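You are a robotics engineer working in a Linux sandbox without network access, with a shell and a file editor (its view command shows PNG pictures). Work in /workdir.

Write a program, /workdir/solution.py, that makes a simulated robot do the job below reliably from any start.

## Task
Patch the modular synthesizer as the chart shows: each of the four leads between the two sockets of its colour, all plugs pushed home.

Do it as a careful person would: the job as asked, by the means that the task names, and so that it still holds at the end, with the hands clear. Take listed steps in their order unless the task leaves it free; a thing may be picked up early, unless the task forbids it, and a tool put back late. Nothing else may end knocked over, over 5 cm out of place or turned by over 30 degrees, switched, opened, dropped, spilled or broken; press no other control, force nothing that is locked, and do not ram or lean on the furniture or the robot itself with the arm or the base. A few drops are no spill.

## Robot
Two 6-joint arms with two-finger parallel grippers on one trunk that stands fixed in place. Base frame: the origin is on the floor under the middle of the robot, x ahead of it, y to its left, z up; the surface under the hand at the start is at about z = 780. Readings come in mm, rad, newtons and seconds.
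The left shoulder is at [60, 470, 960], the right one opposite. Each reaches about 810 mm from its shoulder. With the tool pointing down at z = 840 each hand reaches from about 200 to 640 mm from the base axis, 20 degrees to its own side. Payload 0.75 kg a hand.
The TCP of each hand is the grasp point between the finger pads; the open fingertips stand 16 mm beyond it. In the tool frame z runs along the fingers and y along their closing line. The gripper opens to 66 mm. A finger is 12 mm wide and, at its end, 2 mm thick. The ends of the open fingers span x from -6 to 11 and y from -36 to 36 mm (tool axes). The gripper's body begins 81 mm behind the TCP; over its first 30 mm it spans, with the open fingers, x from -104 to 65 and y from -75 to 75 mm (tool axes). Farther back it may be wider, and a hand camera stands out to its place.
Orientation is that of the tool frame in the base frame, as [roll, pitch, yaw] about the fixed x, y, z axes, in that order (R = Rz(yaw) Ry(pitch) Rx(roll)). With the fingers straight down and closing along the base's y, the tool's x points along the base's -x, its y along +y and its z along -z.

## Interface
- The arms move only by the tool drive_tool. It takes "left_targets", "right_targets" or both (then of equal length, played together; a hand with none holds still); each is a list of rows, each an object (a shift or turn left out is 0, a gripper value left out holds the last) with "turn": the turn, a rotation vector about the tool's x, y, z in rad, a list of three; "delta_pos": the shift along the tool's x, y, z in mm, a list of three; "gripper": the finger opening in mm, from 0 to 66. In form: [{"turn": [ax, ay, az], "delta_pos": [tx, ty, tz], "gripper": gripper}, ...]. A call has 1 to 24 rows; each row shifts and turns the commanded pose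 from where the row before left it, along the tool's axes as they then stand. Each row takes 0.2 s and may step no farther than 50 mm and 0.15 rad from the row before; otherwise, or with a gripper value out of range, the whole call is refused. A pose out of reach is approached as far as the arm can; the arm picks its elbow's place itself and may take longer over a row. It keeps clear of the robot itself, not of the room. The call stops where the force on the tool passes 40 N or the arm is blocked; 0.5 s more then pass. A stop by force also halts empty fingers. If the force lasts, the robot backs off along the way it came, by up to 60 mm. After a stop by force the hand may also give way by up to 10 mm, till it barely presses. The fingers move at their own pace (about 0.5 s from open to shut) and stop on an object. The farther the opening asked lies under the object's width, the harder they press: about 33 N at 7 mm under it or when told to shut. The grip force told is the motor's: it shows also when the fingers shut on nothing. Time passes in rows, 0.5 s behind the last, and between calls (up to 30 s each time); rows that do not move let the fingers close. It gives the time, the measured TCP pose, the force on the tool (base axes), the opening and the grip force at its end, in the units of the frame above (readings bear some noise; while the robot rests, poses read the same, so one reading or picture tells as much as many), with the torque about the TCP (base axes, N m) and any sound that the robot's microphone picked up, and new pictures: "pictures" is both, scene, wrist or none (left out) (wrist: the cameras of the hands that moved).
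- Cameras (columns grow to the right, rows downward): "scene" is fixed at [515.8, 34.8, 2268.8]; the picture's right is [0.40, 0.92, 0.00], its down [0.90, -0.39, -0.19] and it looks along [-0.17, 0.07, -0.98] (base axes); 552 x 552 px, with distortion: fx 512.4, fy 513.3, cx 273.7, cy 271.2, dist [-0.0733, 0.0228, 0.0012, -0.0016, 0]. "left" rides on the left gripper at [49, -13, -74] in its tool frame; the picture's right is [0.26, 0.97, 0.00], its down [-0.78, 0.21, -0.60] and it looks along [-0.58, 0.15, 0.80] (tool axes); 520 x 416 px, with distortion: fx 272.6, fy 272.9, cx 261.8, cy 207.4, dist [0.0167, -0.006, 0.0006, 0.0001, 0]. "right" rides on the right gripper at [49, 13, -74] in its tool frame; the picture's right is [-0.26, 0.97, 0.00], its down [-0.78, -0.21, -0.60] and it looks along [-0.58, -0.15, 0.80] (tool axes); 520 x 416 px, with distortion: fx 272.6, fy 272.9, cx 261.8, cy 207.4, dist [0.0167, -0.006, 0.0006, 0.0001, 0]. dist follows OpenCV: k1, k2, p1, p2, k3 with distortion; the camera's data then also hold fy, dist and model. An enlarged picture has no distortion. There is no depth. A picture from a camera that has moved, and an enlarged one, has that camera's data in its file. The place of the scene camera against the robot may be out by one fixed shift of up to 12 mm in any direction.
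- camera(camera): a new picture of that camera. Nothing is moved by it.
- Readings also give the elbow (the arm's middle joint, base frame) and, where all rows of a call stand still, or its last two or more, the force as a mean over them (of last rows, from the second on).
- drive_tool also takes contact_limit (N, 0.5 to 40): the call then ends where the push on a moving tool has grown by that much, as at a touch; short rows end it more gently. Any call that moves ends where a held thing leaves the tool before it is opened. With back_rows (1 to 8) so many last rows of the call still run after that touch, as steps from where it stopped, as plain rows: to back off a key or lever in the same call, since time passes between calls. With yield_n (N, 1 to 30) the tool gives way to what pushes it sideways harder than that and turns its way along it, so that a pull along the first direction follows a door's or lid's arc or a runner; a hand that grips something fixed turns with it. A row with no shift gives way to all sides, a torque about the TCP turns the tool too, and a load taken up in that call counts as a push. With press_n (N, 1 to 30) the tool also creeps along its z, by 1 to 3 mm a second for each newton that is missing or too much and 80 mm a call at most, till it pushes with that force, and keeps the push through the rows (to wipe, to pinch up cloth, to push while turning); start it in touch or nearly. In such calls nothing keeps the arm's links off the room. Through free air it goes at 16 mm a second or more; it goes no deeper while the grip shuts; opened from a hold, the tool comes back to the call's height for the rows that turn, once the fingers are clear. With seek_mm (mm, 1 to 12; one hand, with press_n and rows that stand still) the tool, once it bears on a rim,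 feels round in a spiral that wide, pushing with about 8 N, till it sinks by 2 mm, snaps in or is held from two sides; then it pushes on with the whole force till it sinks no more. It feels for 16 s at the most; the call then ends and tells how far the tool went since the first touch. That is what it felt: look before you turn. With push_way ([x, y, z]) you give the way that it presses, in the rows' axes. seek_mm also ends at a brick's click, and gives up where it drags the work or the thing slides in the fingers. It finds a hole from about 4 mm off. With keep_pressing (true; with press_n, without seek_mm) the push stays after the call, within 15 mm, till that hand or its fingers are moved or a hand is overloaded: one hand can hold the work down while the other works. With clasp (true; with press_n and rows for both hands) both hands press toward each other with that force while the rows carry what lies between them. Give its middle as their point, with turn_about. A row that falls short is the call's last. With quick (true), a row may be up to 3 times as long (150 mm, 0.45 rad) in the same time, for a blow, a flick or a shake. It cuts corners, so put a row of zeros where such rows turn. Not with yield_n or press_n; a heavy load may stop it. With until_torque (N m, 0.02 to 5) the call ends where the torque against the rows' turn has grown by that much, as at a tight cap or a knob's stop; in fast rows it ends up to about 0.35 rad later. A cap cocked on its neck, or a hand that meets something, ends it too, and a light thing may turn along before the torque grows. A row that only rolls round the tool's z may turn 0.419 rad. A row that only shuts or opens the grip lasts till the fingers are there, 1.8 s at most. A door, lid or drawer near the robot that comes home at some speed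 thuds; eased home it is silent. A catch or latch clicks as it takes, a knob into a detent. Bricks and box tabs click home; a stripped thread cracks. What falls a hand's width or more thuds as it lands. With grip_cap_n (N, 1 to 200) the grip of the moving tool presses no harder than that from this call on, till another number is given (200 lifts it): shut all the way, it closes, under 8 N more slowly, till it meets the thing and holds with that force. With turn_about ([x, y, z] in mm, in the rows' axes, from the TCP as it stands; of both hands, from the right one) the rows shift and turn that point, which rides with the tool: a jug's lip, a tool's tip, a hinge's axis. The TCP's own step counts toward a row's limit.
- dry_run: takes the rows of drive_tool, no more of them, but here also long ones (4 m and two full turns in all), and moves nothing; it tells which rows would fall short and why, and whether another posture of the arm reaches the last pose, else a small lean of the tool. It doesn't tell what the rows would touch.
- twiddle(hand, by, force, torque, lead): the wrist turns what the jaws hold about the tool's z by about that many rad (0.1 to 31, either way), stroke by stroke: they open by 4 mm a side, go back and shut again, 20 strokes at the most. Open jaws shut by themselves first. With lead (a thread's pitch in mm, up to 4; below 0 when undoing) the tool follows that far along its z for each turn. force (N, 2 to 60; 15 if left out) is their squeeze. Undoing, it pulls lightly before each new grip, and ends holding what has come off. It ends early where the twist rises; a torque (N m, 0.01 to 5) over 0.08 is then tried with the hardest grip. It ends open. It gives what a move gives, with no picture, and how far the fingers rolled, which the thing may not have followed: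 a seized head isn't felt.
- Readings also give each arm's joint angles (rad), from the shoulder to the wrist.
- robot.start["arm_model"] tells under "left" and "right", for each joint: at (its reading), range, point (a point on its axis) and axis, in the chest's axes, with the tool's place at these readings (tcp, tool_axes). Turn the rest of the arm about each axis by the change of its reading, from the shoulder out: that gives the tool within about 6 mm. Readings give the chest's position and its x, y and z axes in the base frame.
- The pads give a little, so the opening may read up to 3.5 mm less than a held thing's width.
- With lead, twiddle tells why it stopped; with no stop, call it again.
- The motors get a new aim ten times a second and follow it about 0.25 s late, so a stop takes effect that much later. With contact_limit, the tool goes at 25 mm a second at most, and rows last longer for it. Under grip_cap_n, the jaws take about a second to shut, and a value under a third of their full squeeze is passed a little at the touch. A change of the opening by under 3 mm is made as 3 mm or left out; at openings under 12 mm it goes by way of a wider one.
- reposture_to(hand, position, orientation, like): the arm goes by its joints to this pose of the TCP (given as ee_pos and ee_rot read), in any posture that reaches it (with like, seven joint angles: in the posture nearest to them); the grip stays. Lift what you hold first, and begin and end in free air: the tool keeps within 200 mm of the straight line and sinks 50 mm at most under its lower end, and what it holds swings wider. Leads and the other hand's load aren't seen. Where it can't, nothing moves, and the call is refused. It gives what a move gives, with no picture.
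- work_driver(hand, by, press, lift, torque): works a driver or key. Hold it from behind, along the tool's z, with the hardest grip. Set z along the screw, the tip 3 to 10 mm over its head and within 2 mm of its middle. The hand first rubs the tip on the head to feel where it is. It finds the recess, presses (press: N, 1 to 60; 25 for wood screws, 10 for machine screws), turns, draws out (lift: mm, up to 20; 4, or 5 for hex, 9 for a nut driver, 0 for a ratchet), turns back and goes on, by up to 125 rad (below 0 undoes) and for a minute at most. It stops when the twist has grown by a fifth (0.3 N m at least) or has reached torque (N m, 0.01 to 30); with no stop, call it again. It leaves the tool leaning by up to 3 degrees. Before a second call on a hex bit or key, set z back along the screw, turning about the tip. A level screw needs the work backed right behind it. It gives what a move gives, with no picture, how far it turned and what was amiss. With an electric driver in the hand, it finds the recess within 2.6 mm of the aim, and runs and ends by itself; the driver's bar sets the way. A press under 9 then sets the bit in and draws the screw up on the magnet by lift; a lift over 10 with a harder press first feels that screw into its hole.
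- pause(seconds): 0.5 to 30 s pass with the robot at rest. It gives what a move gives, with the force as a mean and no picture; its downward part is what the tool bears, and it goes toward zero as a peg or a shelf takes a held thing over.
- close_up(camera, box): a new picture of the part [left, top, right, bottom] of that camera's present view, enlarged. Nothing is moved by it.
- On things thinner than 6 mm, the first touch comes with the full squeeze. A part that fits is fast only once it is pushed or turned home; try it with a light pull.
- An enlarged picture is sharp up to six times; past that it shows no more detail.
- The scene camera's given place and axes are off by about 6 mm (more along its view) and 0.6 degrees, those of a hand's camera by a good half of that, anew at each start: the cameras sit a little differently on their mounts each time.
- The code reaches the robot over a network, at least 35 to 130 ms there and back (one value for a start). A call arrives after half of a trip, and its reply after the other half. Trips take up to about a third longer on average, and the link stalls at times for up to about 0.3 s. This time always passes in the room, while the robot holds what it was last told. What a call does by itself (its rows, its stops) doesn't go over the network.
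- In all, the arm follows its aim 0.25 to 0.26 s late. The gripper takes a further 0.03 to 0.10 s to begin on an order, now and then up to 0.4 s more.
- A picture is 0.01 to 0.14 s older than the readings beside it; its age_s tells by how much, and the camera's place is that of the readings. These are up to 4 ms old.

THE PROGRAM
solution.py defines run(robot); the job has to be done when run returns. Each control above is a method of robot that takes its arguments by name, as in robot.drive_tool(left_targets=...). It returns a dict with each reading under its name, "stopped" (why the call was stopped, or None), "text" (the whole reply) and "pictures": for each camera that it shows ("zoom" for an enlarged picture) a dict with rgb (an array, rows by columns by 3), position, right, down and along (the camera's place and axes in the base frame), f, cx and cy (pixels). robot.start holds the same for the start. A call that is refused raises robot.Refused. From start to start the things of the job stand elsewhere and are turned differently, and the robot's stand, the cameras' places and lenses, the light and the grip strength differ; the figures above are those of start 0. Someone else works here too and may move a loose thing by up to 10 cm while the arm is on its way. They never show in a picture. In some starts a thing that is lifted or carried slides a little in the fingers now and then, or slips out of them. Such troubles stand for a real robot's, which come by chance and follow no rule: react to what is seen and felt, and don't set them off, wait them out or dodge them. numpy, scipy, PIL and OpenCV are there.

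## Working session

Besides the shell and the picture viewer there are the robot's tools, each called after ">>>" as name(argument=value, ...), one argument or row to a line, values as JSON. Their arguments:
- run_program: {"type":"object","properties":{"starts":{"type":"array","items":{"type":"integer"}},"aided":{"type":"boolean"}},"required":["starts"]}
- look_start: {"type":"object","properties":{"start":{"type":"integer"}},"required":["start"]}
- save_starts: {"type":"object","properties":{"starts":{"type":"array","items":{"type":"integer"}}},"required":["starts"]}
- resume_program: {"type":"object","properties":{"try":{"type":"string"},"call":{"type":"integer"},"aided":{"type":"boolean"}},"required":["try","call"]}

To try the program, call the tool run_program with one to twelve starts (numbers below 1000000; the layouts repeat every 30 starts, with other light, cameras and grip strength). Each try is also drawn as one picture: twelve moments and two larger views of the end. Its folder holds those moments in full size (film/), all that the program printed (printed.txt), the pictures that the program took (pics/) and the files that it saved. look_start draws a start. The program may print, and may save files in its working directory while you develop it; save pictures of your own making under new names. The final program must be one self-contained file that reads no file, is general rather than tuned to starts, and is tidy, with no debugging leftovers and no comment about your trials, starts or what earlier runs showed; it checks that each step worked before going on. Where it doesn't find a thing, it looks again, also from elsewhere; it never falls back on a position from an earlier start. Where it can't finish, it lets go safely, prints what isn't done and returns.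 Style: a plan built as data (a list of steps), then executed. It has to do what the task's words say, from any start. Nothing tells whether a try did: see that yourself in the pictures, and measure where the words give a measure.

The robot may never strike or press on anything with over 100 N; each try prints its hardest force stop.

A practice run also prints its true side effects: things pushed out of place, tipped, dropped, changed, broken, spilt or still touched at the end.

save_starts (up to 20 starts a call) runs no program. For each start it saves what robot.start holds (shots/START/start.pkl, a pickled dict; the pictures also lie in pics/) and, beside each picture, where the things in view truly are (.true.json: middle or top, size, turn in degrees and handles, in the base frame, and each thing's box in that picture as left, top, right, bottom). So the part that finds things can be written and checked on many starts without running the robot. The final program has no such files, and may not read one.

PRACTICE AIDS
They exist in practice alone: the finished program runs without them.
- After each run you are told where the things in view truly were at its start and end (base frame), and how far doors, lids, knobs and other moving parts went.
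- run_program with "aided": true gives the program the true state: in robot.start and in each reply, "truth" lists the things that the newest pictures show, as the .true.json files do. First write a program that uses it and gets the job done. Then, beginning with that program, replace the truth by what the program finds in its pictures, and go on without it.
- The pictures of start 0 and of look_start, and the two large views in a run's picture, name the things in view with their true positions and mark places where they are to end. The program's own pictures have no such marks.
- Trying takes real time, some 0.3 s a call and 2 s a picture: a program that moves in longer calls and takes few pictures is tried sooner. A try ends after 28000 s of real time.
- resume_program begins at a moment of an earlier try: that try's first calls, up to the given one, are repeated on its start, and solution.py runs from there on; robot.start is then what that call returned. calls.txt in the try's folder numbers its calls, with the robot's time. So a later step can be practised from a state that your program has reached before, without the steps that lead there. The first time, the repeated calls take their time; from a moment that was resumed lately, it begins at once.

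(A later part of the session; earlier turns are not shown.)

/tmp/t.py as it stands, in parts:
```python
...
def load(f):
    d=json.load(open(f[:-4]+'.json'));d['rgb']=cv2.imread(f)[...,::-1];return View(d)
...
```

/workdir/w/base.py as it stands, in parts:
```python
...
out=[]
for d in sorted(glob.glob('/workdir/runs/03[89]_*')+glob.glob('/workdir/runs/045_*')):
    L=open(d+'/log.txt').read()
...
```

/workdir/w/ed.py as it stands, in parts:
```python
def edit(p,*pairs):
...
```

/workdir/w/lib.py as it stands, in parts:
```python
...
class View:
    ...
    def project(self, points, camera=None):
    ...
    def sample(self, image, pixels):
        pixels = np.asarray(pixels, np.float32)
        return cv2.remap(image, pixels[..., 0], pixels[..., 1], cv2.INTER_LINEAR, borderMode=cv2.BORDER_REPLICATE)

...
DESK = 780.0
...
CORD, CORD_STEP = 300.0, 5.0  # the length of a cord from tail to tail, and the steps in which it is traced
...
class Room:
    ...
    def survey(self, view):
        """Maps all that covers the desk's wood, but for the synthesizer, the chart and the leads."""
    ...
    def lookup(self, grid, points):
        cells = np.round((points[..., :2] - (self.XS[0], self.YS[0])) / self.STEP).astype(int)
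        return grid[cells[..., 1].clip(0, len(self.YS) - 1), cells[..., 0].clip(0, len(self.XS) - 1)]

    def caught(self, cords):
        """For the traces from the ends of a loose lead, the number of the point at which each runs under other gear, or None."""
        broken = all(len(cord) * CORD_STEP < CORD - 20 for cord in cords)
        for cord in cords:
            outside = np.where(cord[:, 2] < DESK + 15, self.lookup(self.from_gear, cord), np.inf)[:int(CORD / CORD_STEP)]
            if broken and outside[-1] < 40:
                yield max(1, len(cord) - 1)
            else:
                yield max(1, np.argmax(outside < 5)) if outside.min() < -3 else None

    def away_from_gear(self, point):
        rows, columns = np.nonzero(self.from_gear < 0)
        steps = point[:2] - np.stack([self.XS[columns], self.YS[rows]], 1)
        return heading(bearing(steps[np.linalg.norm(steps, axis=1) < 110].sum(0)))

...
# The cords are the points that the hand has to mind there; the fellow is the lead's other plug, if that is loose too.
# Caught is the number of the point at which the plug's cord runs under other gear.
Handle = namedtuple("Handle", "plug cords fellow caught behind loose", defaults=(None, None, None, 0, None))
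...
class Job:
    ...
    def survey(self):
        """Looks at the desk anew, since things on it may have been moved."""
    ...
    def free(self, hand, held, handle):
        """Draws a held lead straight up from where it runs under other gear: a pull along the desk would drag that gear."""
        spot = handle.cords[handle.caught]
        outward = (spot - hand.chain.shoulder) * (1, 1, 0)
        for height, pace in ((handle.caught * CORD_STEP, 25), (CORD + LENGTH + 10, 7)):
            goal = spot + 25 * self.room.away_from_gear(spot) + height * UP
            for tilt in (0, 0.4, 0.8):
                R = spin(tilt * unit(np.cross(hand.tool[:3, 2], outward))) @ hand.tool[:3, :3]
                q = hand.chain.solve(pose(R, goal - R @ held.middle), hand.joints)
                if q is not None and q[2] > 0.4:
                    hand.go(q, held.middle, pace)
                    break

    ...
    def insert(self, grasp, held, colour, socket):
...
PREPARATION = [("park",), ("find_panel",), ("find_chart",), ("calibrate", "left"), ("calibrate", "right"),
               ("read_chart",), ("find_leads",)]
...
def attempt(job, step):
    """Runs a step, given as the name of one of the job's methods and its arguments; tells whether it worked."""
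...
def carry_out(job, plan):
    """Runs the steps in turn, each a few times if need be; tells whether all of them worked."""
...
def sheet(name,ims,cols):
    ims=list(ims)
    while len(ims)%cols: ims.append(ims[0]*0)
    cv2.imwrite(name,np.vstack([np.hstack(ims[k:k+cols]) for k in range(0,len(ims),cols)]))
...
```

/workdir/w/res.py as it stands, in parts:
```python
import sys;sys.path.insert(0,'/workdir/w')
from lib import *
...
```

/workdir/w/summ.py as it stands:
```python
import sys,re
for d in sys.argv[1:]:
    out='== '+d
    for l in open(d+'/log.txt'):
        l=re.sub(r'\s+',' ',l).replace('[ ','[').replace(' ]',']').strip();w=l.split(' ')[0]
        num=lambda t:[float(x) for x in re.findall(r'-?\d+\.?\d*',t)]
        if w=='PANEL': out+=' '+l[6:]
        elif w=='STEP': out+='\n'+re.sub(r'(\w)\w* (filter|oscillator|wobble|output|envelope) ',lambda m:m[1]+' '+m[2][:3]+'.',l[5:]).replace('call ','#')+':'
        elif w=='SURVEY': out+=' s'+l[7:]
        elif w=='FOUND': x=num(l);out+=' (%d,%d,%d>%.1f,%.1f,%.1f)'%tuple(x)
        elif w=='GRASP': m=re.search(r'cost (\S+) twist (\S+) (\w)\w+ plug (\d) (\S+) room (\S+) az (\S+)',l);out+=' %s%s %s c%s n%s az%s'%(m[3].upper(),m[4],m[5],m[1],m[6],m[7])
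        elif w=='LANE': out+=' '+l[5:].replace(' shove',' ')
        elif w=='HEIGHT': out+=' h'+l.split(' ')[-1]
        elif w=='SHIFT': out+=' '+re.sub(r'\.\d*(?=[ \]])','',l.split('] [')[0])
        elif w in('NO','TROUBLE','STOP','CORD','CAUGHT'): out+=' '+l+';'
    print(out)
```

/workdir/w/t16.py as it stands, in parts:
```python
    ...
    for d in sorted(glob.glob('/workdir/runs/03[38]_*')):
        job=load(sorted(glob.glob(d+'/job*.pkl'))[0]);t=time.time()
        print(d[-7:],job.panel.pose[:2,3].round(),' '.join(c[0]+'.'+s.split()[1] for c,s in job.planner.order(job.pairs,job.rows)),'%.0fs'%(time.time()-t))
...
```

View /tmp/m.png

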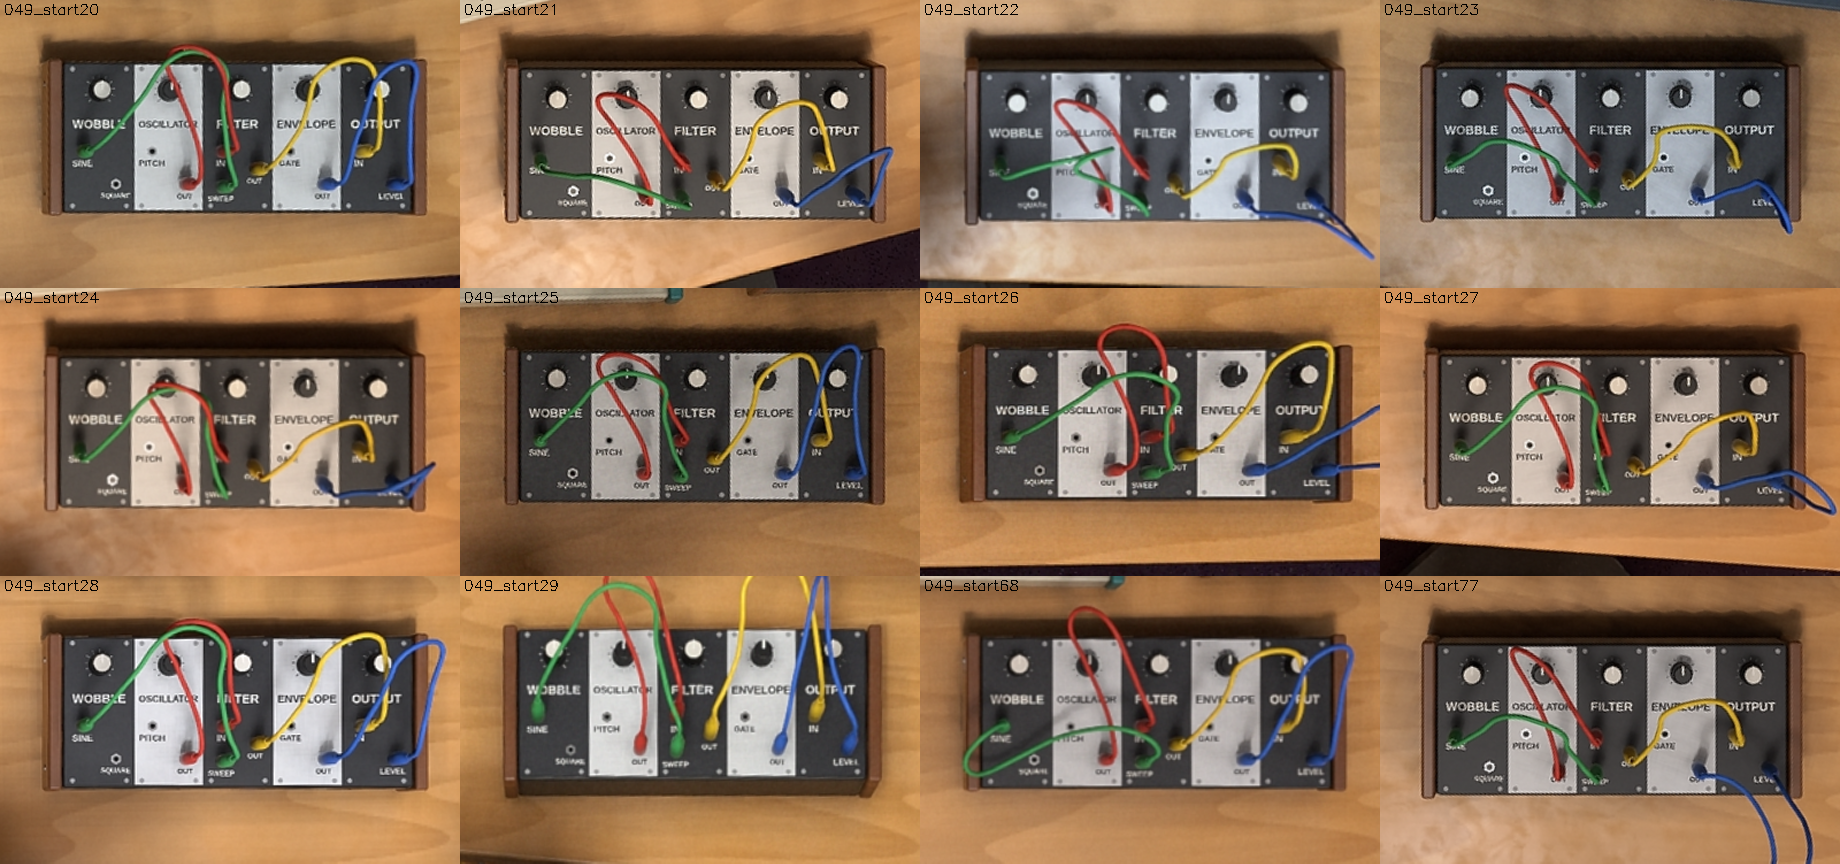

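```bash
cd /workdir; cat > w/gear.py <<'E'
import sys;sys.path.insert(0,'/workdir/w')
from lib import *
import glob,json
ims=[]
for a in sys.argv[1:]:
    run,k=a.split(':');js=sorted(glob.glob('/workdir/runs/'+run+'/job*.pkl'))[int(k)]
    job=pickle.load(open(js,'rb'));R=job.room;n=int(js[-8:-4])
    fs=sorted(glob.glob('/workdir/runs/'+run+'/pics/*scene.png'),key=lambda f:int(f.split('/')[-1].split('_')[0]))
    f=[f for f in fs if int(f.split('/')[-1].split('_')[0])<n+20][-1]
    v=copy.copy(job.scene.lens);v.rgb=cv2.imread(f)[...,::-1].copy();v.pose=job.scene.pose
    x,y=np.meshgrid(np.arange(800,160,-1.6),np.arange(720,-720,-1.6),indexing='ij')
    P=np.stack([x,y,0*x+780],-1)
    im=v.sample(v.rgb,v.project(P))[...,::-1].copy()
    g=(R.lookup(R.from_gear,P)<0).astype(np.uint8)
    c,_=cv2.findContours(g,cv2.RETR_LIST,cv2.CHAIN_APPROX_NONE);cv2.drawContours(im,c,-1,(255,0,255),1);cv2.putText(im,run,(3,390),0,.5,(0,255,255));ims.append(im)
sheet('/tmp/g.png',ims,2)
E
cd /tmp; python /workdir/w/gear.py 049_start22:4 049_start21:0 049_start24:0 049_start26:0 049_start29:0 049_start27:0
```

```text
(no output)
```

View /tmp/g.png

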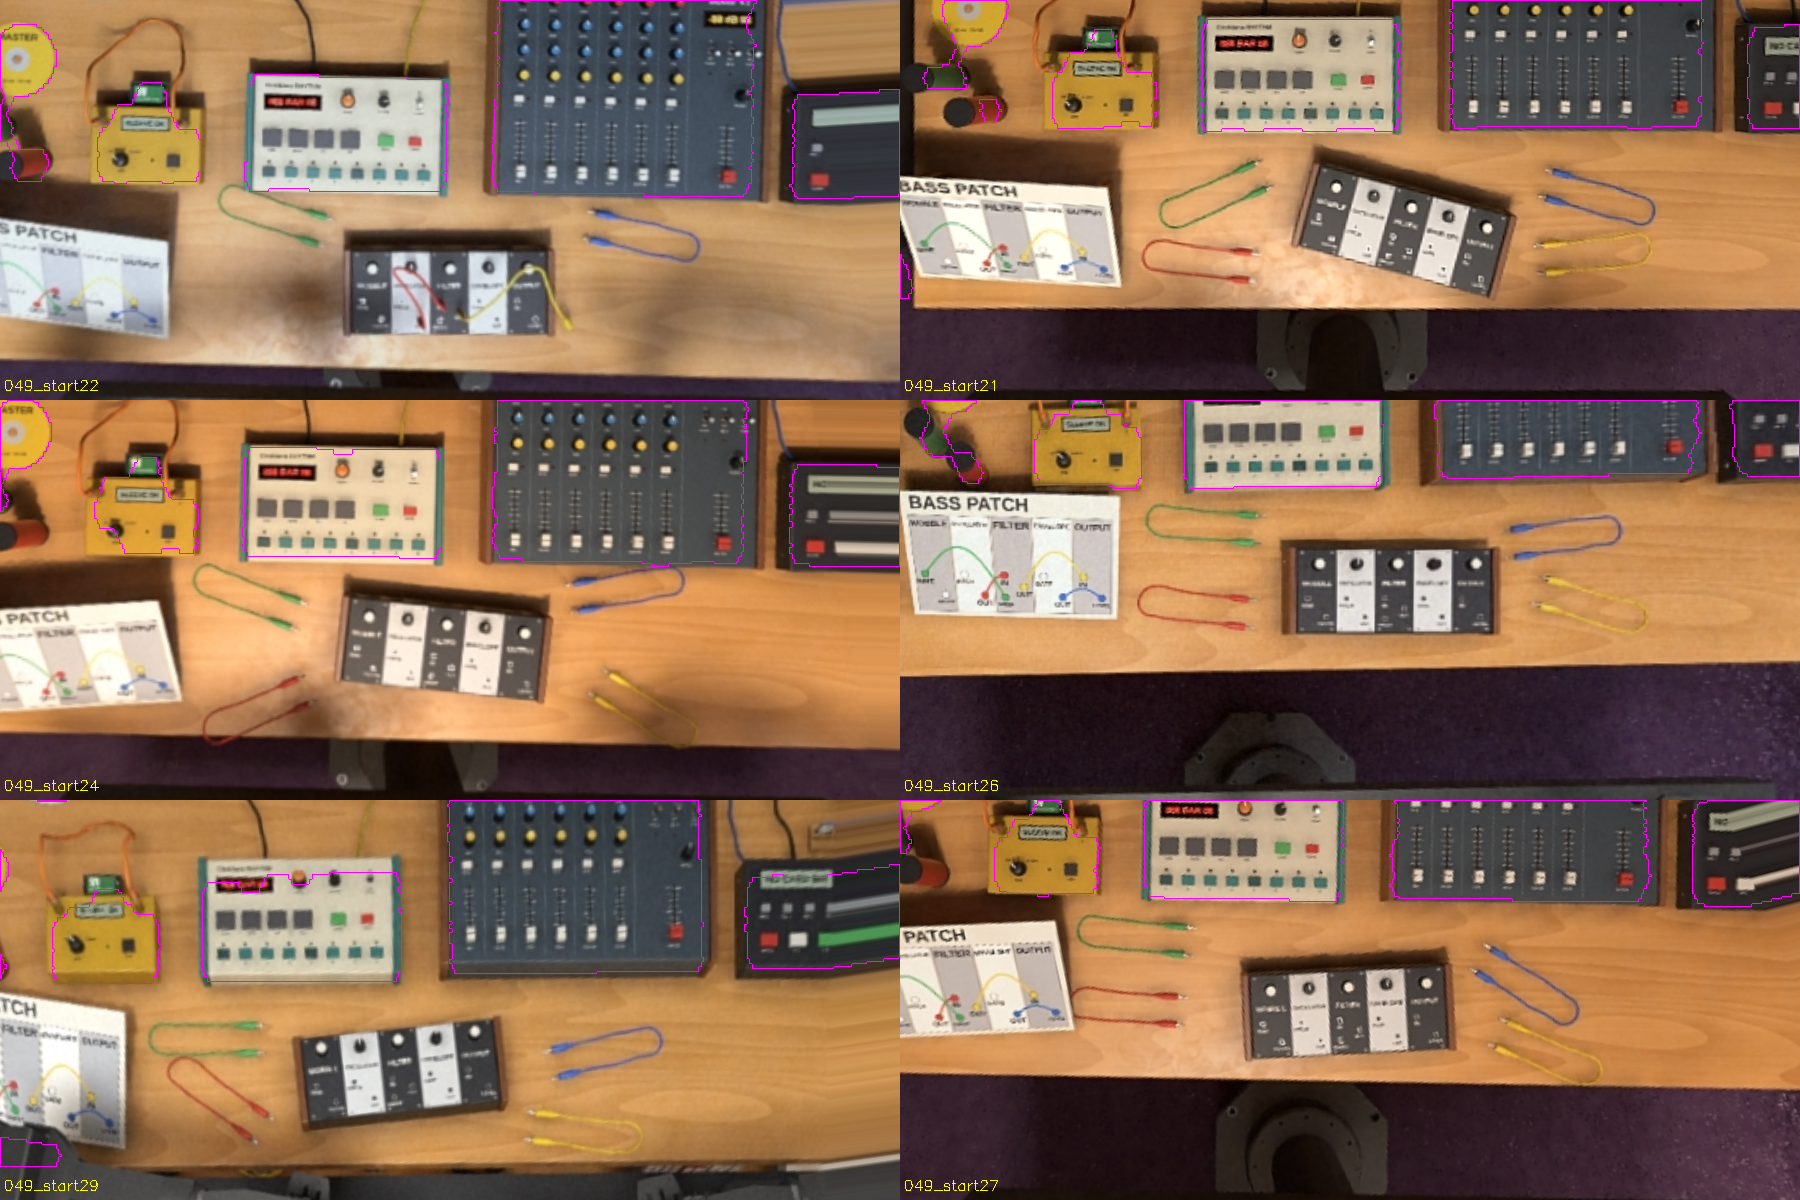

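```bash
cd /workdir; cat > /tmp/e.py <<'E'
import sys;sys.path.insert(0,'/workdir/w')
from ed import edit
edit('src/e_room.py',(("    def caught(self, cords):","    def away_from_gear"),'''    def caught(self, cords):
        """For the traces from the ends of a loose lead, after how many points each runs in under other gear, or None."""
        broken = all(len(cord) * CORD_STEP < CORD - 20 for cord in cords)
        for cord in cords:
            outside = np.where(cord[:, 2] < DESK + 15, self.lookup(self.from_gear, cord), np.inf)[:int(CORD / CORD_STEP)]
            if broken and outside[-1] < 40:
                yield len(cord)
            else:
                yield 1 + np.argmax(outside < 5) if outside.min() < -3 else None

'''))
edit('src/g_job.py',("handle.cords[handle.caught]","handle.cords[handle.caught - 1]"))
edit('src/f_plan.py',("# Caught is the number of the point at which the plug's cord runs under other gear.","# Caught tells after how many points the plug's cord runs in under other gear."))
E
python /tmp/e.py; sh w/mk.sh; cat > solution.py <<'E'
import sys;sys.path.insert(0,'/workdir/w')
import lib
from lib import *
def test(robot):
    job=Job(robot)
    all(carry_out(job,[s]) for s in PREPARATION)
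    plan=job.plan()[:2]
    carry_out(job,plan)
    for _,c,s in plan[::-1]:
        attempt(job,('pull_out',c,s)) or attempt(job,('recover',))
        print('after pull',s,job.room.filled,job.heights)
        job.survey()
        carry_out(job,[('patch',c,s)])
    carry_out(job,[('inspect',)]);print(job.heights)
lib._run=test
E
```

```text
(no output)
```

>>> run_program(
  starts=[20,25,26],
  aided=true,
)

```text
start 20: the program ran to its end; ended at 716 s after 411 calls; force stops 0; side effects: none; picture: runs/050_start20/film.png
truly, at the start (base frame, mm): red patch lead middle [405.0, 287.0, 783.0]; red patch plug middle [354.0, 202.0, 785.0], turned -178.0 degrees; red patch plug middle [395.0, 189.0, 785.0], turned 179.0 degrees; green patch lead middle [513.0, 327.0, 783.0]; green patch plug middle [460.0, 243.0, 785.0], turned 177.0 degrees; green patch plug middle [501.0, 228.0, 785.0], turned 172.0 degrees; yellow patch lead middle [360.0, -337.0, 783.0]; yellow patch plug middle [344.0, -239.0, 785.0], turned -175.0 degrees; yellow patch plug middle [388.0, -242.0, 785.0], turned -173.0 degrees; blue patch lead middle [535.0, -380.0, 783.0]; blue patch plug middle [463.0, -311.0, 785.0], turned -137.0 degrees; blue patch plug middle [500.0, -287.0, 785.0], turned -128.0 degrees; wobble knob middle [490.0, 91.0, 838.0], turned to -0.0 degrees (shut -135.0, open 135.0); oscillator knob middle [486.0, 32.0, 838.0], turned to -0.0 degrees (shut -135.0, open 135.0); output knob middle [476.0, -145.0, 838.0], turned to -0.0 degrees (shut -135.0, open 135.0); filter knob middle [483.0, -27.0, 838.0], turned to -0.0 degrees (shut -135.0, open 135.0)
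truly, at the end (base frame, mm): red patch lead middle [460.0, 19.0, 864.0]; red patch plug middle [405.0, 25.0, 843.0], turned 153.0 degrees; red patch plug middle [431.0, -8.0, 842.0], turned 116.0 degrees; green patch lead middle [513.0, 327.0, 783.0]; green patch plug middle [460.0, 243.0, 785.0], turned -175.0 degrees; green patch plug middle [501.0, 228.0, 785.0], turned 172.0 degrees; yellow patch lead middle [360.0, -337.0, 783.0]; yellow patch plug middle [344.0, -239.0, 785.0], turned -175.0 degrees; yellow patch plug middle [388.0, -242.0, 785.0], turned -173.0 degrees; blue patch lead middle [535.0, -380.0, 783.0]; blue patch plug middle [463.0, -311.0, 785.0], turned -137.0 degrees; blue patch plug middle [500.0, -287.0, 785.0], turned -128.0 degrees; output knob middle [474.0, -143.0, 838.0], turned to -0.0 degrees (shut -135.0, open 135.0)
truly, parts that move: wobble knob turns from -135 (shut) to 135 (open) degrees: -0 at the start, -0 to -0 on the way, 0 at the end; oscillator knob turns from -135 (shut) to 135 (open) degrees: -0 at the start, -0 to -0 on the way, -0 at the end; output knob turns from -135 (shut) to 135 (open) degrees: -0 at the start, -0 to -0 on the way, -0 at the end; filter knob turns from -135 (shut) to 135 (open) degrees: -0 at the start, -0 to -0 on the way, 0 at the end; envelope knob turns from -135 (shut) to 135 (open) degrees: -0 at the start, -0 to -0 on the way, -0 at the end; step one button slides from 0 (shut) to 3 (open) mm: -0 at the start, -0 to -0 on the way, -0 at the end; step two button slides from 0 (shut) to 3 (open) mm: -0 at the start, -0 to -0 on the way, -0 at the end; step three button slides from 0 (shut) to 3 (open) mm: -0 at the start, -0 to -0 on the way, -0 at the end
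after pull oscillator out {'filter in': 'red'} {'filter in': np.float64(0.42704455063153546)}
after pull filter in {'oscillator out': 'red'} {'oscillator out': np.float64(0.44049972145137417)}
{'oscillator out': np.float64(0.8465309334927724), 'filter in': np.float64(0.5305527076337739)}

start 25: the program ran to its end; ended at 1239 s after 753 calls; force stops 1, the hardest at 47 N; side effects: none; picture: runs/050_start25/film.png
truly, at the start (base frame, mm): red patch lead middle [288.0, 366.0, 783.0]; red patch plug middle [326.0, 275.0, 785.0], turned -137.0 degrees; red patch plug middle [362.0, 301.0, 785.0], turned -137.0 degrees; green patch lead middle [443.0, 410.0, 783.0]; green patch plug middle [424.0, 312.0, 785.0], turned -161.0 degrees; green patch plug middle [468.0, 314.0, 785.0], turned -167.0 degrees; yellow patch lead middle [322.0, -281.0, 783.0]; yellow patch plug middle [307.0, -183.0, 785.0], turned -175.0 degrees; yellow patch plug middle [351.0, -186.0, 785.0], turned -173.0 degrees; blue patch lead middle [464.0, -291.0, 783.0]; blue patch plug middle [442.0, -194.0, 785.0], turned -140.0 degrees; blue patch plug middle [486.0, -194.0, 785.0], turned -131.0 degrees; output knob middle [471.0, -52.0, 838.0], turned to -0.0 degrees (shut -135.0, open 135.0); envelope knob middle [472.0, 7.0, 838.0], turned to -0.0 degrees (shut -135.0, open 135.0); filter knob middle [474.0, 66.0, 838.0], turned to -0.0 degrees (shut -135.0, open 135.0); wobble knob middle [477.0, 184.0, 838.0], turned to -0.0 degrees (shut -135.0, open 135.0)
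truly, at the end (base frame, mm): red patch lead middle [288.0, 366.0, 783.0]; red patch plug middle [326.0, 275.0, 785.0], turned -137.0 degrees; red patch plug middle [362.0, 301.0, 785.0], turned -137.0 degrees; green patch lead middle [443.0, 410.0, 783.0]; green patch plug middle [424.0, 312.0, 785.0], turned -161.0 degrees; green patch plug middle [468.0, 314.0, 785.0], turned -167.0 degrees; yellow patch lead middle [415.0, -83.0, 867.0]; yellow patch plug middle [457.0, -145.0, 842.0], turned 71.0 degrees; yellow patch plug middle [415.0, -65.0, 842.0], turned 80.0 degrees; blue patch lead middle [461.0, -320.0, 783.0]; blue patch plug middle [459.0, -228.0, 785.0], turned 165.0 degrees; blue patch plug middle [483.0, -223.0, 785.0], turned -179.0 degrees; wobble knob middle [438.0, 82.0, 838.0], turned to 0.0 degrees (shut -135.0, open 135.0)
truly, parts that move: output knob turns from -135 (shut) to 135 (open) degrees: -0 at the start, -0 to -0 on the way, 0 at the end; envelope knob turns from -135 (shut) to 135 (open) degrees: -0 at the start, -0 to -0 on the way, 0 at the end; filter knob turns from -135 (shut) to 135 (open) degrees: -0 at the start, -0 to -0 on the way, -0 at the end; wobble knob turns from -135 (shut) to 135 (open) degrees: -0 at the start, -0 to -0 on the way, 0 at the end; oscillator knob turns from -135 (shut) to 135 (open) degrees: -0 at the start, -0 to -0 on the way, 0 at the end; step four button slides from 0 (shut) to 3 (open) mm: -0 at the start, -0 to -0 on the way, -0 at the end; step three button slides from 0 (shut) to 3 (open) mm: -0 at the start, -0 to -0 on the way, -0 at the end; step five button slides from 0 (shut) to 3 (open) mm: -0 at the start, -0 to -0 on the way, -0 at the end
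pull_out yellow output in: stopped in row 6 (right hand): the force on the tool passed its limit at 47 N (the readings are from after the stop); the commanded pose is now the measured one
after pull output in {'filter out': 'yellow'} {'filter out': np.float64(0.4546069341118937)}
after pull filter out {'output in': 'yellow'} {'output in': np.float64(0.6008748321419262)}
patch yellow filter out: the pin does not find the socket
{'output in': np.float64(0.5851893652339868), 'filter out': np.float64(0.45838884129102553)}

start 26: the program ran to its end; ended at 1114 s after 581 calls; force stops 0; side effects: none; picture: runs/050_start26/film.png
truly, at the start (base frame, mm): red patch lead middle [467.0, 298.0, 783.0]; red patch plug middle [432.0, 205.0, 785.0], turned -168.0 degrees; red patch plug middle [475.0, 199.0, 785.0], turned -170.0 degrees; green patch lead middle [597.0, 282.0, 783.0]; green patch plug middle [564.0, 189.0, 785.0], turned -169.0 degrees; green patch plug middle [608.0, 184.0, 785.0], turned -175.0 degrees; yellow patch lead middle [446.0, -386.0, 783.0]; yellow patch plug middle [453.0, -287.0, 785.0], turned -27.0 degrees; yellow patch plug middle [495.0, -300.0, 785.0], turned 164.0 degrees; blue patch lead middle [570.0, -343.0, 783.0]; blue patch plug middle [536.0, -250.0, 785.0], turned -163.0 degrees; blue patch plug middle [579.0, -245.0, 785.0], turned -154.0 degrees; wobble knob middle [522.0, 90.0, 838.0], turned to -0.0 degrees (shut -135.0, open 135.0); output knob middle [518.0, -146.0, 838.0], turned to -0.0 degrees (shut -135.0, open 135.0); oscillator knob middle [521.0, 31.0, 838.0], turned to -0.0 degrees (shut -135.0, open 135.0); envelope knob middle [519.0, -87.0, 838.0], turned to -0.0 degrees (shut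 -135.0, open 135.0)
truly, at the end (base frame, mm): red patch lead middle [464.0, 15.0, 853.0]; red patch plug middle [440.0, 18.0, 843.0], turned 179.0 degrees; red patch plug middle [468.0, -13.0, 842.0], turned -133.0 degrees; green patch lead middle [597.0, 282.0, 783.0]; green patch plug middle [564.0, 189.0, 785.0], turned -169.0 degrees; green patch plug middle [608.0, 184.0, 785.0], turned -175.0 degrees; yellow patch lead middle [446.0, -386.0, 783.0]; yellow patch plug middle [453.0, -287.0, 785.0], turned -27.0 degrees; yellow patch plug middle [495.0, -300.0, 785.0], turned 164.0 degrees; blue patch lead middle [570.0, -343.0, 783.0]; blue patch plug middle [536.0, -250.0, 785.0], turned -163.0 degrees; blue patch plug middle [579.0, -245.0, 785.0], turned -154.0 degrees
truly, parts that move: wobble knob turns from -135 (shut) to 135 (open) degrees: -0 at the start, -0 to -0 on the way, -0 at the end; output knob turns from -135 (shut) to 135 (open) degrees: -0 at the start, -0 to -0 on the way, 0 at the end; oscillator knob turns from -135 (shut) to 135 (open) degrees: -0 at the start, -0 to -0 on the way, 0 at the end; envelope knob turns from -135 (shut) to 135 (open) degrees: -0 at the start, -0 to -0 on the way, 0 at the end; filter knob turns from -135 (shut) to 135 (open) degrees: -0 at the start, -0 to -0 on the way, 0 at the end; drums channel fader slides from 0 (shut) to 72 (open) mm: 0 at the start, 0 to 0 on the way, 0 at the end; tape channel fader slides from 0 (shut) to 72 (open) mm: 0 at the start, 0 to 0 on the way, 0 at the end; step one button slides from 0 (shut) to 3 (open) mm: -0 at the start, -0 to -0 on the way, -0 at the end
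after pull oscillator out {'filter in': 'red'} {'filter in': np.float64(0.10198432220511222)}
after pull filter in {'oscillator out': 'red'} {'oscillator out': np.float64(0.29233024988468514)}
patch red filter in: the plug sits badly in the fingers
{'oscillator out': np.float64(1.0430735104615678), 'filter in': np.float64(0.20683839773982982)}
```

```bash
cd /workdir; ls; wc -l src/*.py; ls runs | tail -8; cat w/mk.sh; cat w/s.sh
```

```text
pics
runs
shots
solution.py
src
start0
w
   195 src/a_geom.py
   138 src/b_panel.py
   288 src/c_hand.py
   244 src/d_plug.py
   158 src/e_room.py
   411 src/f_plan.py
   637 src/g_job.py
  2071 total
049_start27
049_start28
049_start29
049_start68
049_start77
050_start20
050_start25
050_start26
cd /workdir; cat src/[a-g]_*.py w/dev3.py w/hooks.py > w/lib.py
python /workdir/w/summ.py "$@" | sed -E "s/TROUBLE //g; s/ \['[a-z_]+', '([a-z_]+)'\]/@\1/g; s/stopped in row [0-9]+ \([a-z ]+\): the held thing left the tool; the commanded pose is now the measured one/SLIP/g; s/STOP call [0-9]+ SLIP; //g; s/ r[0-9.]+ az/ az/g; s/NO GRASP;/NG/g; s/SHIFT/SH/g; s/the plug is not in the fingers/EMPTY/g; s/the [a-z]+ plug cannot be taken as it lies/CANT/g; s/ +/ /g"
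```

```bash
cd /workdir; cat solution.py | tail -60; ls runs/050_start25; cat runs/050_start25/log.txt | cut -c1-300 | tail -80
```

```text
import sys;sys.path.insert(0,'/workdir/w')
import lib
from lib import *
def test(robot):
    job=Job(robot)
    all(carry_out(job,[s]) for s in PREPARATION)
    plan=job.plan()[:2]
    carry_out(job,plan)
    for _,c,s in plan[::-1]:
        attempt(job,('pull_out',c,s)) or attempt(job,('recover',))
        print('after pull',s,job.room.filled,job.heights)
        job.survey()
        carry_out(job,[('patch',c,s)])
    carry_out(job,[('inspect',)]);print(job.heights)
lib._run=test
calls.txt
film
film.png
fits
job0046.pkl
job0112.pkl
job0202.pkl
job0335.pkl
job0525.pkl
log.txt
pics
printed.txt
s01.png
s02.png
s03.png
s04.png
s05.png
s06.png
s07.png
s08.png
s09.png
s10.png
s11.png
s12.png
s13.png
s14.png
solution.py
  fit 82 sightlines yellow [193.4 -72.2 -48.7] [-0.91  0.21 -0.36] moved [ 0.42 -0.38  0.15] 3.3 deg [0.45]
  fit 83 find yellow [201.1 -74.1 -44.3] [ 0.93 -0.36  0.01] moved [ 0.76 -1.17 -2.9 ] 6.3 deg [0.64 0.81 0.83]
  trace 84 yellow 50
 FOUND [201.1 -74.1 -44.3] [ 0.93 -0.36  0.01]
 GRASP 1.2s cost 11.0 twist 54 right plug 0 A70 room 1.1 az 0 q [ 0.72  0.58  1.69 -0.43  1.03 -0.43] [ 1.21  0.61  1.77 -1.6   1.03  2.42] post 0.90 340
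 SHIFT c4 b0 R B90 to [251.1 -39.5 -35.2] [ 0.88  0.38 -0.3 ]
  fit 85 follow_plug yellow [201.1 -74.2 -44.3] [ 0.93 -0.36  0.01] moved [-0.05  0.03 -0.  ] 0.0 deg [0.8]
   edge F1 miss [-0.42 -0.62  0.07] z 780.8 rot [ 1.67  1.66 -0.65] F [0.6 0.8 2.6]  
  fit 86 follow_plug yellow [201.7 -74.1 -44.1] [ 0.93 -0.36  0.01] moved [ 0.25 -0.52  0.2 ] 0.2 deg [0.66]
  took [ 3.57  0.   10.48] [-1.  0. -0.] planned [ 2.5  0.  11.5] open 9.2
  locate 86 [-0.04 -0.03  0.  ] [-0. -0.  0.]
  locate chart 0.85 [406.83 634.89 835.  ] False
SURVEY 13
  mapped 0
  fit 87 sightlines yellow [232.  -39.6 -50.3] [-0.85 -0.1  -0.51] moved [-0.37  1.4  -0.6 ] 7.0 deg [0.41]
  fit 88 find yellow [241.7 -38.8 -43.9] [ 1.   -0.08 -0.06] moved [ 1.11 -0.66 -1.22] 1.9 deg [0.54 0.75 0.82]
  fit 89 find yellow [241.8 -38.8 -43.9] [ 1.   -0.08 -0.06] moved [ 0.3   0.66 -1.07] 3.7 deg [0.48 0.74 0.82]
  fit 90 find yellow [241.8 -39.  -44.2] [ 0.99 -0.1  -0.02] moved [ 0.97 -0.82 -1.62] 1.2 deg [0.58 0.81 0.79 0.76]
  fit 91 find yellow [241.8 -39.  -44.2] [ 0.99 -0.1  -0.01] moved [ 0.54  0.5  -1.84] 6.5 deg [0.62 0.82 0.8  0.75]
  trace 92 yellow 57
 FOUND [241.8 -39.  -44.2] [ 0.99 -0.1  -0.01]
 GRASP 1.2s cost 9.4 twist -131 right plug 0 B60 room 3.2 az -12 q [ 0.63  0.7   1.49 -0.49  1.2   2.32] [ 1.21  0.65  1.56 -1.23  1.11 -0.96] post 0.90 340
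  fit 93 follow_plug yellow [241.5 -39.1 -44.5] [ 0.99 -0.1  -0.02] moved [-0.17  0.24 -0.26] 0.2 deg [0.49]
  fit 94 follow_plug yellow [241.3 -39.5 -43.7] [ 1.   -0.07 -0.03] moved [ 1.1  -2.57  0.42] 4.2 deg [0.58]
   edge F1 miss [0.08 0.7  0.6 ] z 786.0 rot [ 2.5   1.84 -0.76] F [-0.3  0.8  2.3]  
  took [ 2.67 -0.   14.85] [-0.87 -0.    0.5 ] planned [ 2.94  0.   14.88] open 9.4
 LANE [-27 -49  57] h150 v-75 shove 0.0+0.0
  feel [ 4.97 13.16  9.96  3.65 -1.81  3.79] sag [  2.47 -21.85  -2.77  -9.82  -2.91   3.99]
  locate 54 [-0.21 -0.05 -0.29] [-0.    0.06  0.  ]
  locate 28 [ 0.   -0.41 -0.1 ] [ 0.03 -0.08  0.02]
  fit 95 measure yellow [ 17.  -25.5  44.9] [ 0.02  0.01 -1.  ] moved [0.57 0.23 2.24] 1.2 deg [0.62 0.73]
  fit 96 measure yellow [ 17.  -25.4  44.9] [ 0.02  0.01 -1.  ] moved [ 1.06  0.09 -1.96] 1.0 deg [0.63 0.73]
  held [ 4.87 -0.32 14.18] [-0.85  0.    0.52] 0.63
  locate 56 [ 0.31  0.1  -0.32] [-0.    0.08 -0.  ]
  locate 24 [-0.07 -0.17 -0.17] [ 0.03 -0.13 -0.01]
  fit 97 measure yellow [ 13.8 -25.4  39.1] [-0.  0. -1.] moved [0.17 0.46 0.16] 0.3 deg [0.6  0.74]
  fit 98 measure yellow [ 13.8 -25.4  39. ] [-0.  0. -1.] moved [1.47 0.18 0.67] 1.0 deg [0.59 0.74]
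  held [ 5.05 -0.48 14.16] [-0.86  0.    0.52] 0.60
   edge F0 miss [-0.34  1.87  0.95] z 840.5 rot [ 6.01 -2.19  3.64] F [0.9 1.4 0.4]  
   edge F0 miss [ 1.55 -2.03  0.53] z 838.6 rot [ 3.02  0.1  -6.29] F [-0.5  0.1  1. ]  
   edge F0 miss [ 1.19 -0.24  1.04] z 837.1 rot [ 0.82 -2.22 -2.95] F [-1.6 -3.9  1.3]  
   edge F0 miss [-0.61 -2.31 -0.58] z 834.0 rot [-6.08  0.62 -1.82] F [-0.4 -0.3  1.6]  
   edge F0 miss [-0.04  0.24  0.75] z 833.8 rot [-0.36  0.38 -2.34] F [-2.2 -3.1  0.7]  
   edge F0 miss [-1.01 -1.2  -0.6 ] z 830.7 rot [ 1.32  2.75 -1.46] F [0.2 0.3 1.4]  
   edge F2 miss [-0.9  -1.41 -1.7 ] z 830.3 rot [-2.44  2.2  -1.55] F [-1.2 -2.2  0.9]  
   edge F2 miss [-0.49 -0.44 -0.53] z 831.5 rot [ 0.43  2.12 -2.32] F [-0.6 -2.4 -0.7]  
   edge F0 miss [-0.34 -0.11  0.72] z 829.7 rot [ 1.42  1.62 -0.61] F [-2.7 -1.7  3.4]  
   edge F2 miss [0.03 0.17 2.35] z 829.5 rot [ 0.71 -6.94 -1.24] F [-4.1 -2.9  5.5]  
   edge F2 miss [0.04 0.18 2.5 ] z 829.5 rot [ 0.71 -6.93 -0.24] F [-3.3 -2.3  7.1]  
   edge F2 miss [-2.11  1.32 -0.07] z 827.5 rot [-0.07  2.26 -1.15] F [-3.4 -3.7  3.7]  
   edge F5 miss [-0.17  0.21 -1.62] z 824.9 rot [-2.62 -1.13 -0.62] F [-0.9  0.   5.5]  
   edge F7 miss [-0.37 -0.04 -1.49] z 822.4 rot [-5.09 -0.13  2.15] F [1.6 3.5 6.7]  
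   edge F9 miss [-0.21 -0.25 -1.17] z 820.2 rot [-10.24  -5.69  -1.02] F [-2.9 -3.1 13.4]  
   edge F11 miss [-0.21 -0.32  0.92] z 820.1 rot [-5.36 -2.32 -1.94] F [0.  2.6 9.6]  
   edge F13 miss [-0.34 -0.23  0.87] z 820.0 rot [-2.61 -1.34 -1.55] F [ 0.5  2.7 13.9]  
   edge F15 miss [-0.43 -0.24  0.11] z 819.1 rot [-2.61 -1.38 -1.54] F [-2.1  1.1 15.8]  
   edge F18 miss [-0.96 -0.04 -3.21] z 814.9 rot [-7.17  1.59  1.98] F [-1.6  2.8 18.7] SNAP 
   edge F18 miss [-0.9  -0.21 -2.81] z 811.1 rot [-6.82 -2.01  4.62] F [-0.9  2.9 20.5]  
  out [-50.  10.  31.] 0.0
  locate 51 [ 0.5  -0.1  -0.49] [ 0.05  0.14 -0.02]
  fit 99 height_in yellow [ 15.  -26.9  14.4] [ 0.   -0.01 -1.  ] moved [ 0.07 -0.02 -3.1 ] 0.4 deg [0.83]
 HEIGHT filter out 0.9
  locate 67 [-0.08 -0.31 -0.06] [-0.03 -0.01 -0.01]
  fit 100 height_in yellow [ 15.1 -27.   13.9] [ 0.02 -0.   -1.  ] moved [ 0.02 -0.09  0.45] 0.9 deg [0.52]
 HEIGHT filter out inf
  locate 53 [-0.59 -0.52 -1.27] [ 0.24 -0.01 -0.06]
  fit 101 height_in yellow [ 15.  -27.   13.8] [-0.    0.01 -1.  ] moved [-0.04 -0.03  0.26] 0.5 deg [0.84]
 HEIGHT filter out 0.3
STEP inspect call 730
  locate 81 [-0.03 -0.03  0.  ] [-0. -0. -0.]
  locate chart 0.85 [406.77 635.86 835.  ] False
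SURVEY 14
  trace 102 yellow 53
  mapped 53
  locate 68 [ 0.23 -0.1  -0.59] [0.14 0.14 0.01]
  fit 103 height_in yellow [104.  -12.1  14.1] [ 0.  0. -1.] moved [-0.07  0.01 -0.41] 0.1 deg [0.97]
 HEIGHT output in 0.6
  locate 71 [ 0.46  0.24 -0.45] [0.08 0.18 0.03]
  fit 104 height_in yellow [ 15.  -26.9  14. ] [-0. -0. -1.] moved [0.15 0.   0.46] 0.2 deg [0.73]
 HEIGHT filter out 0.5
```

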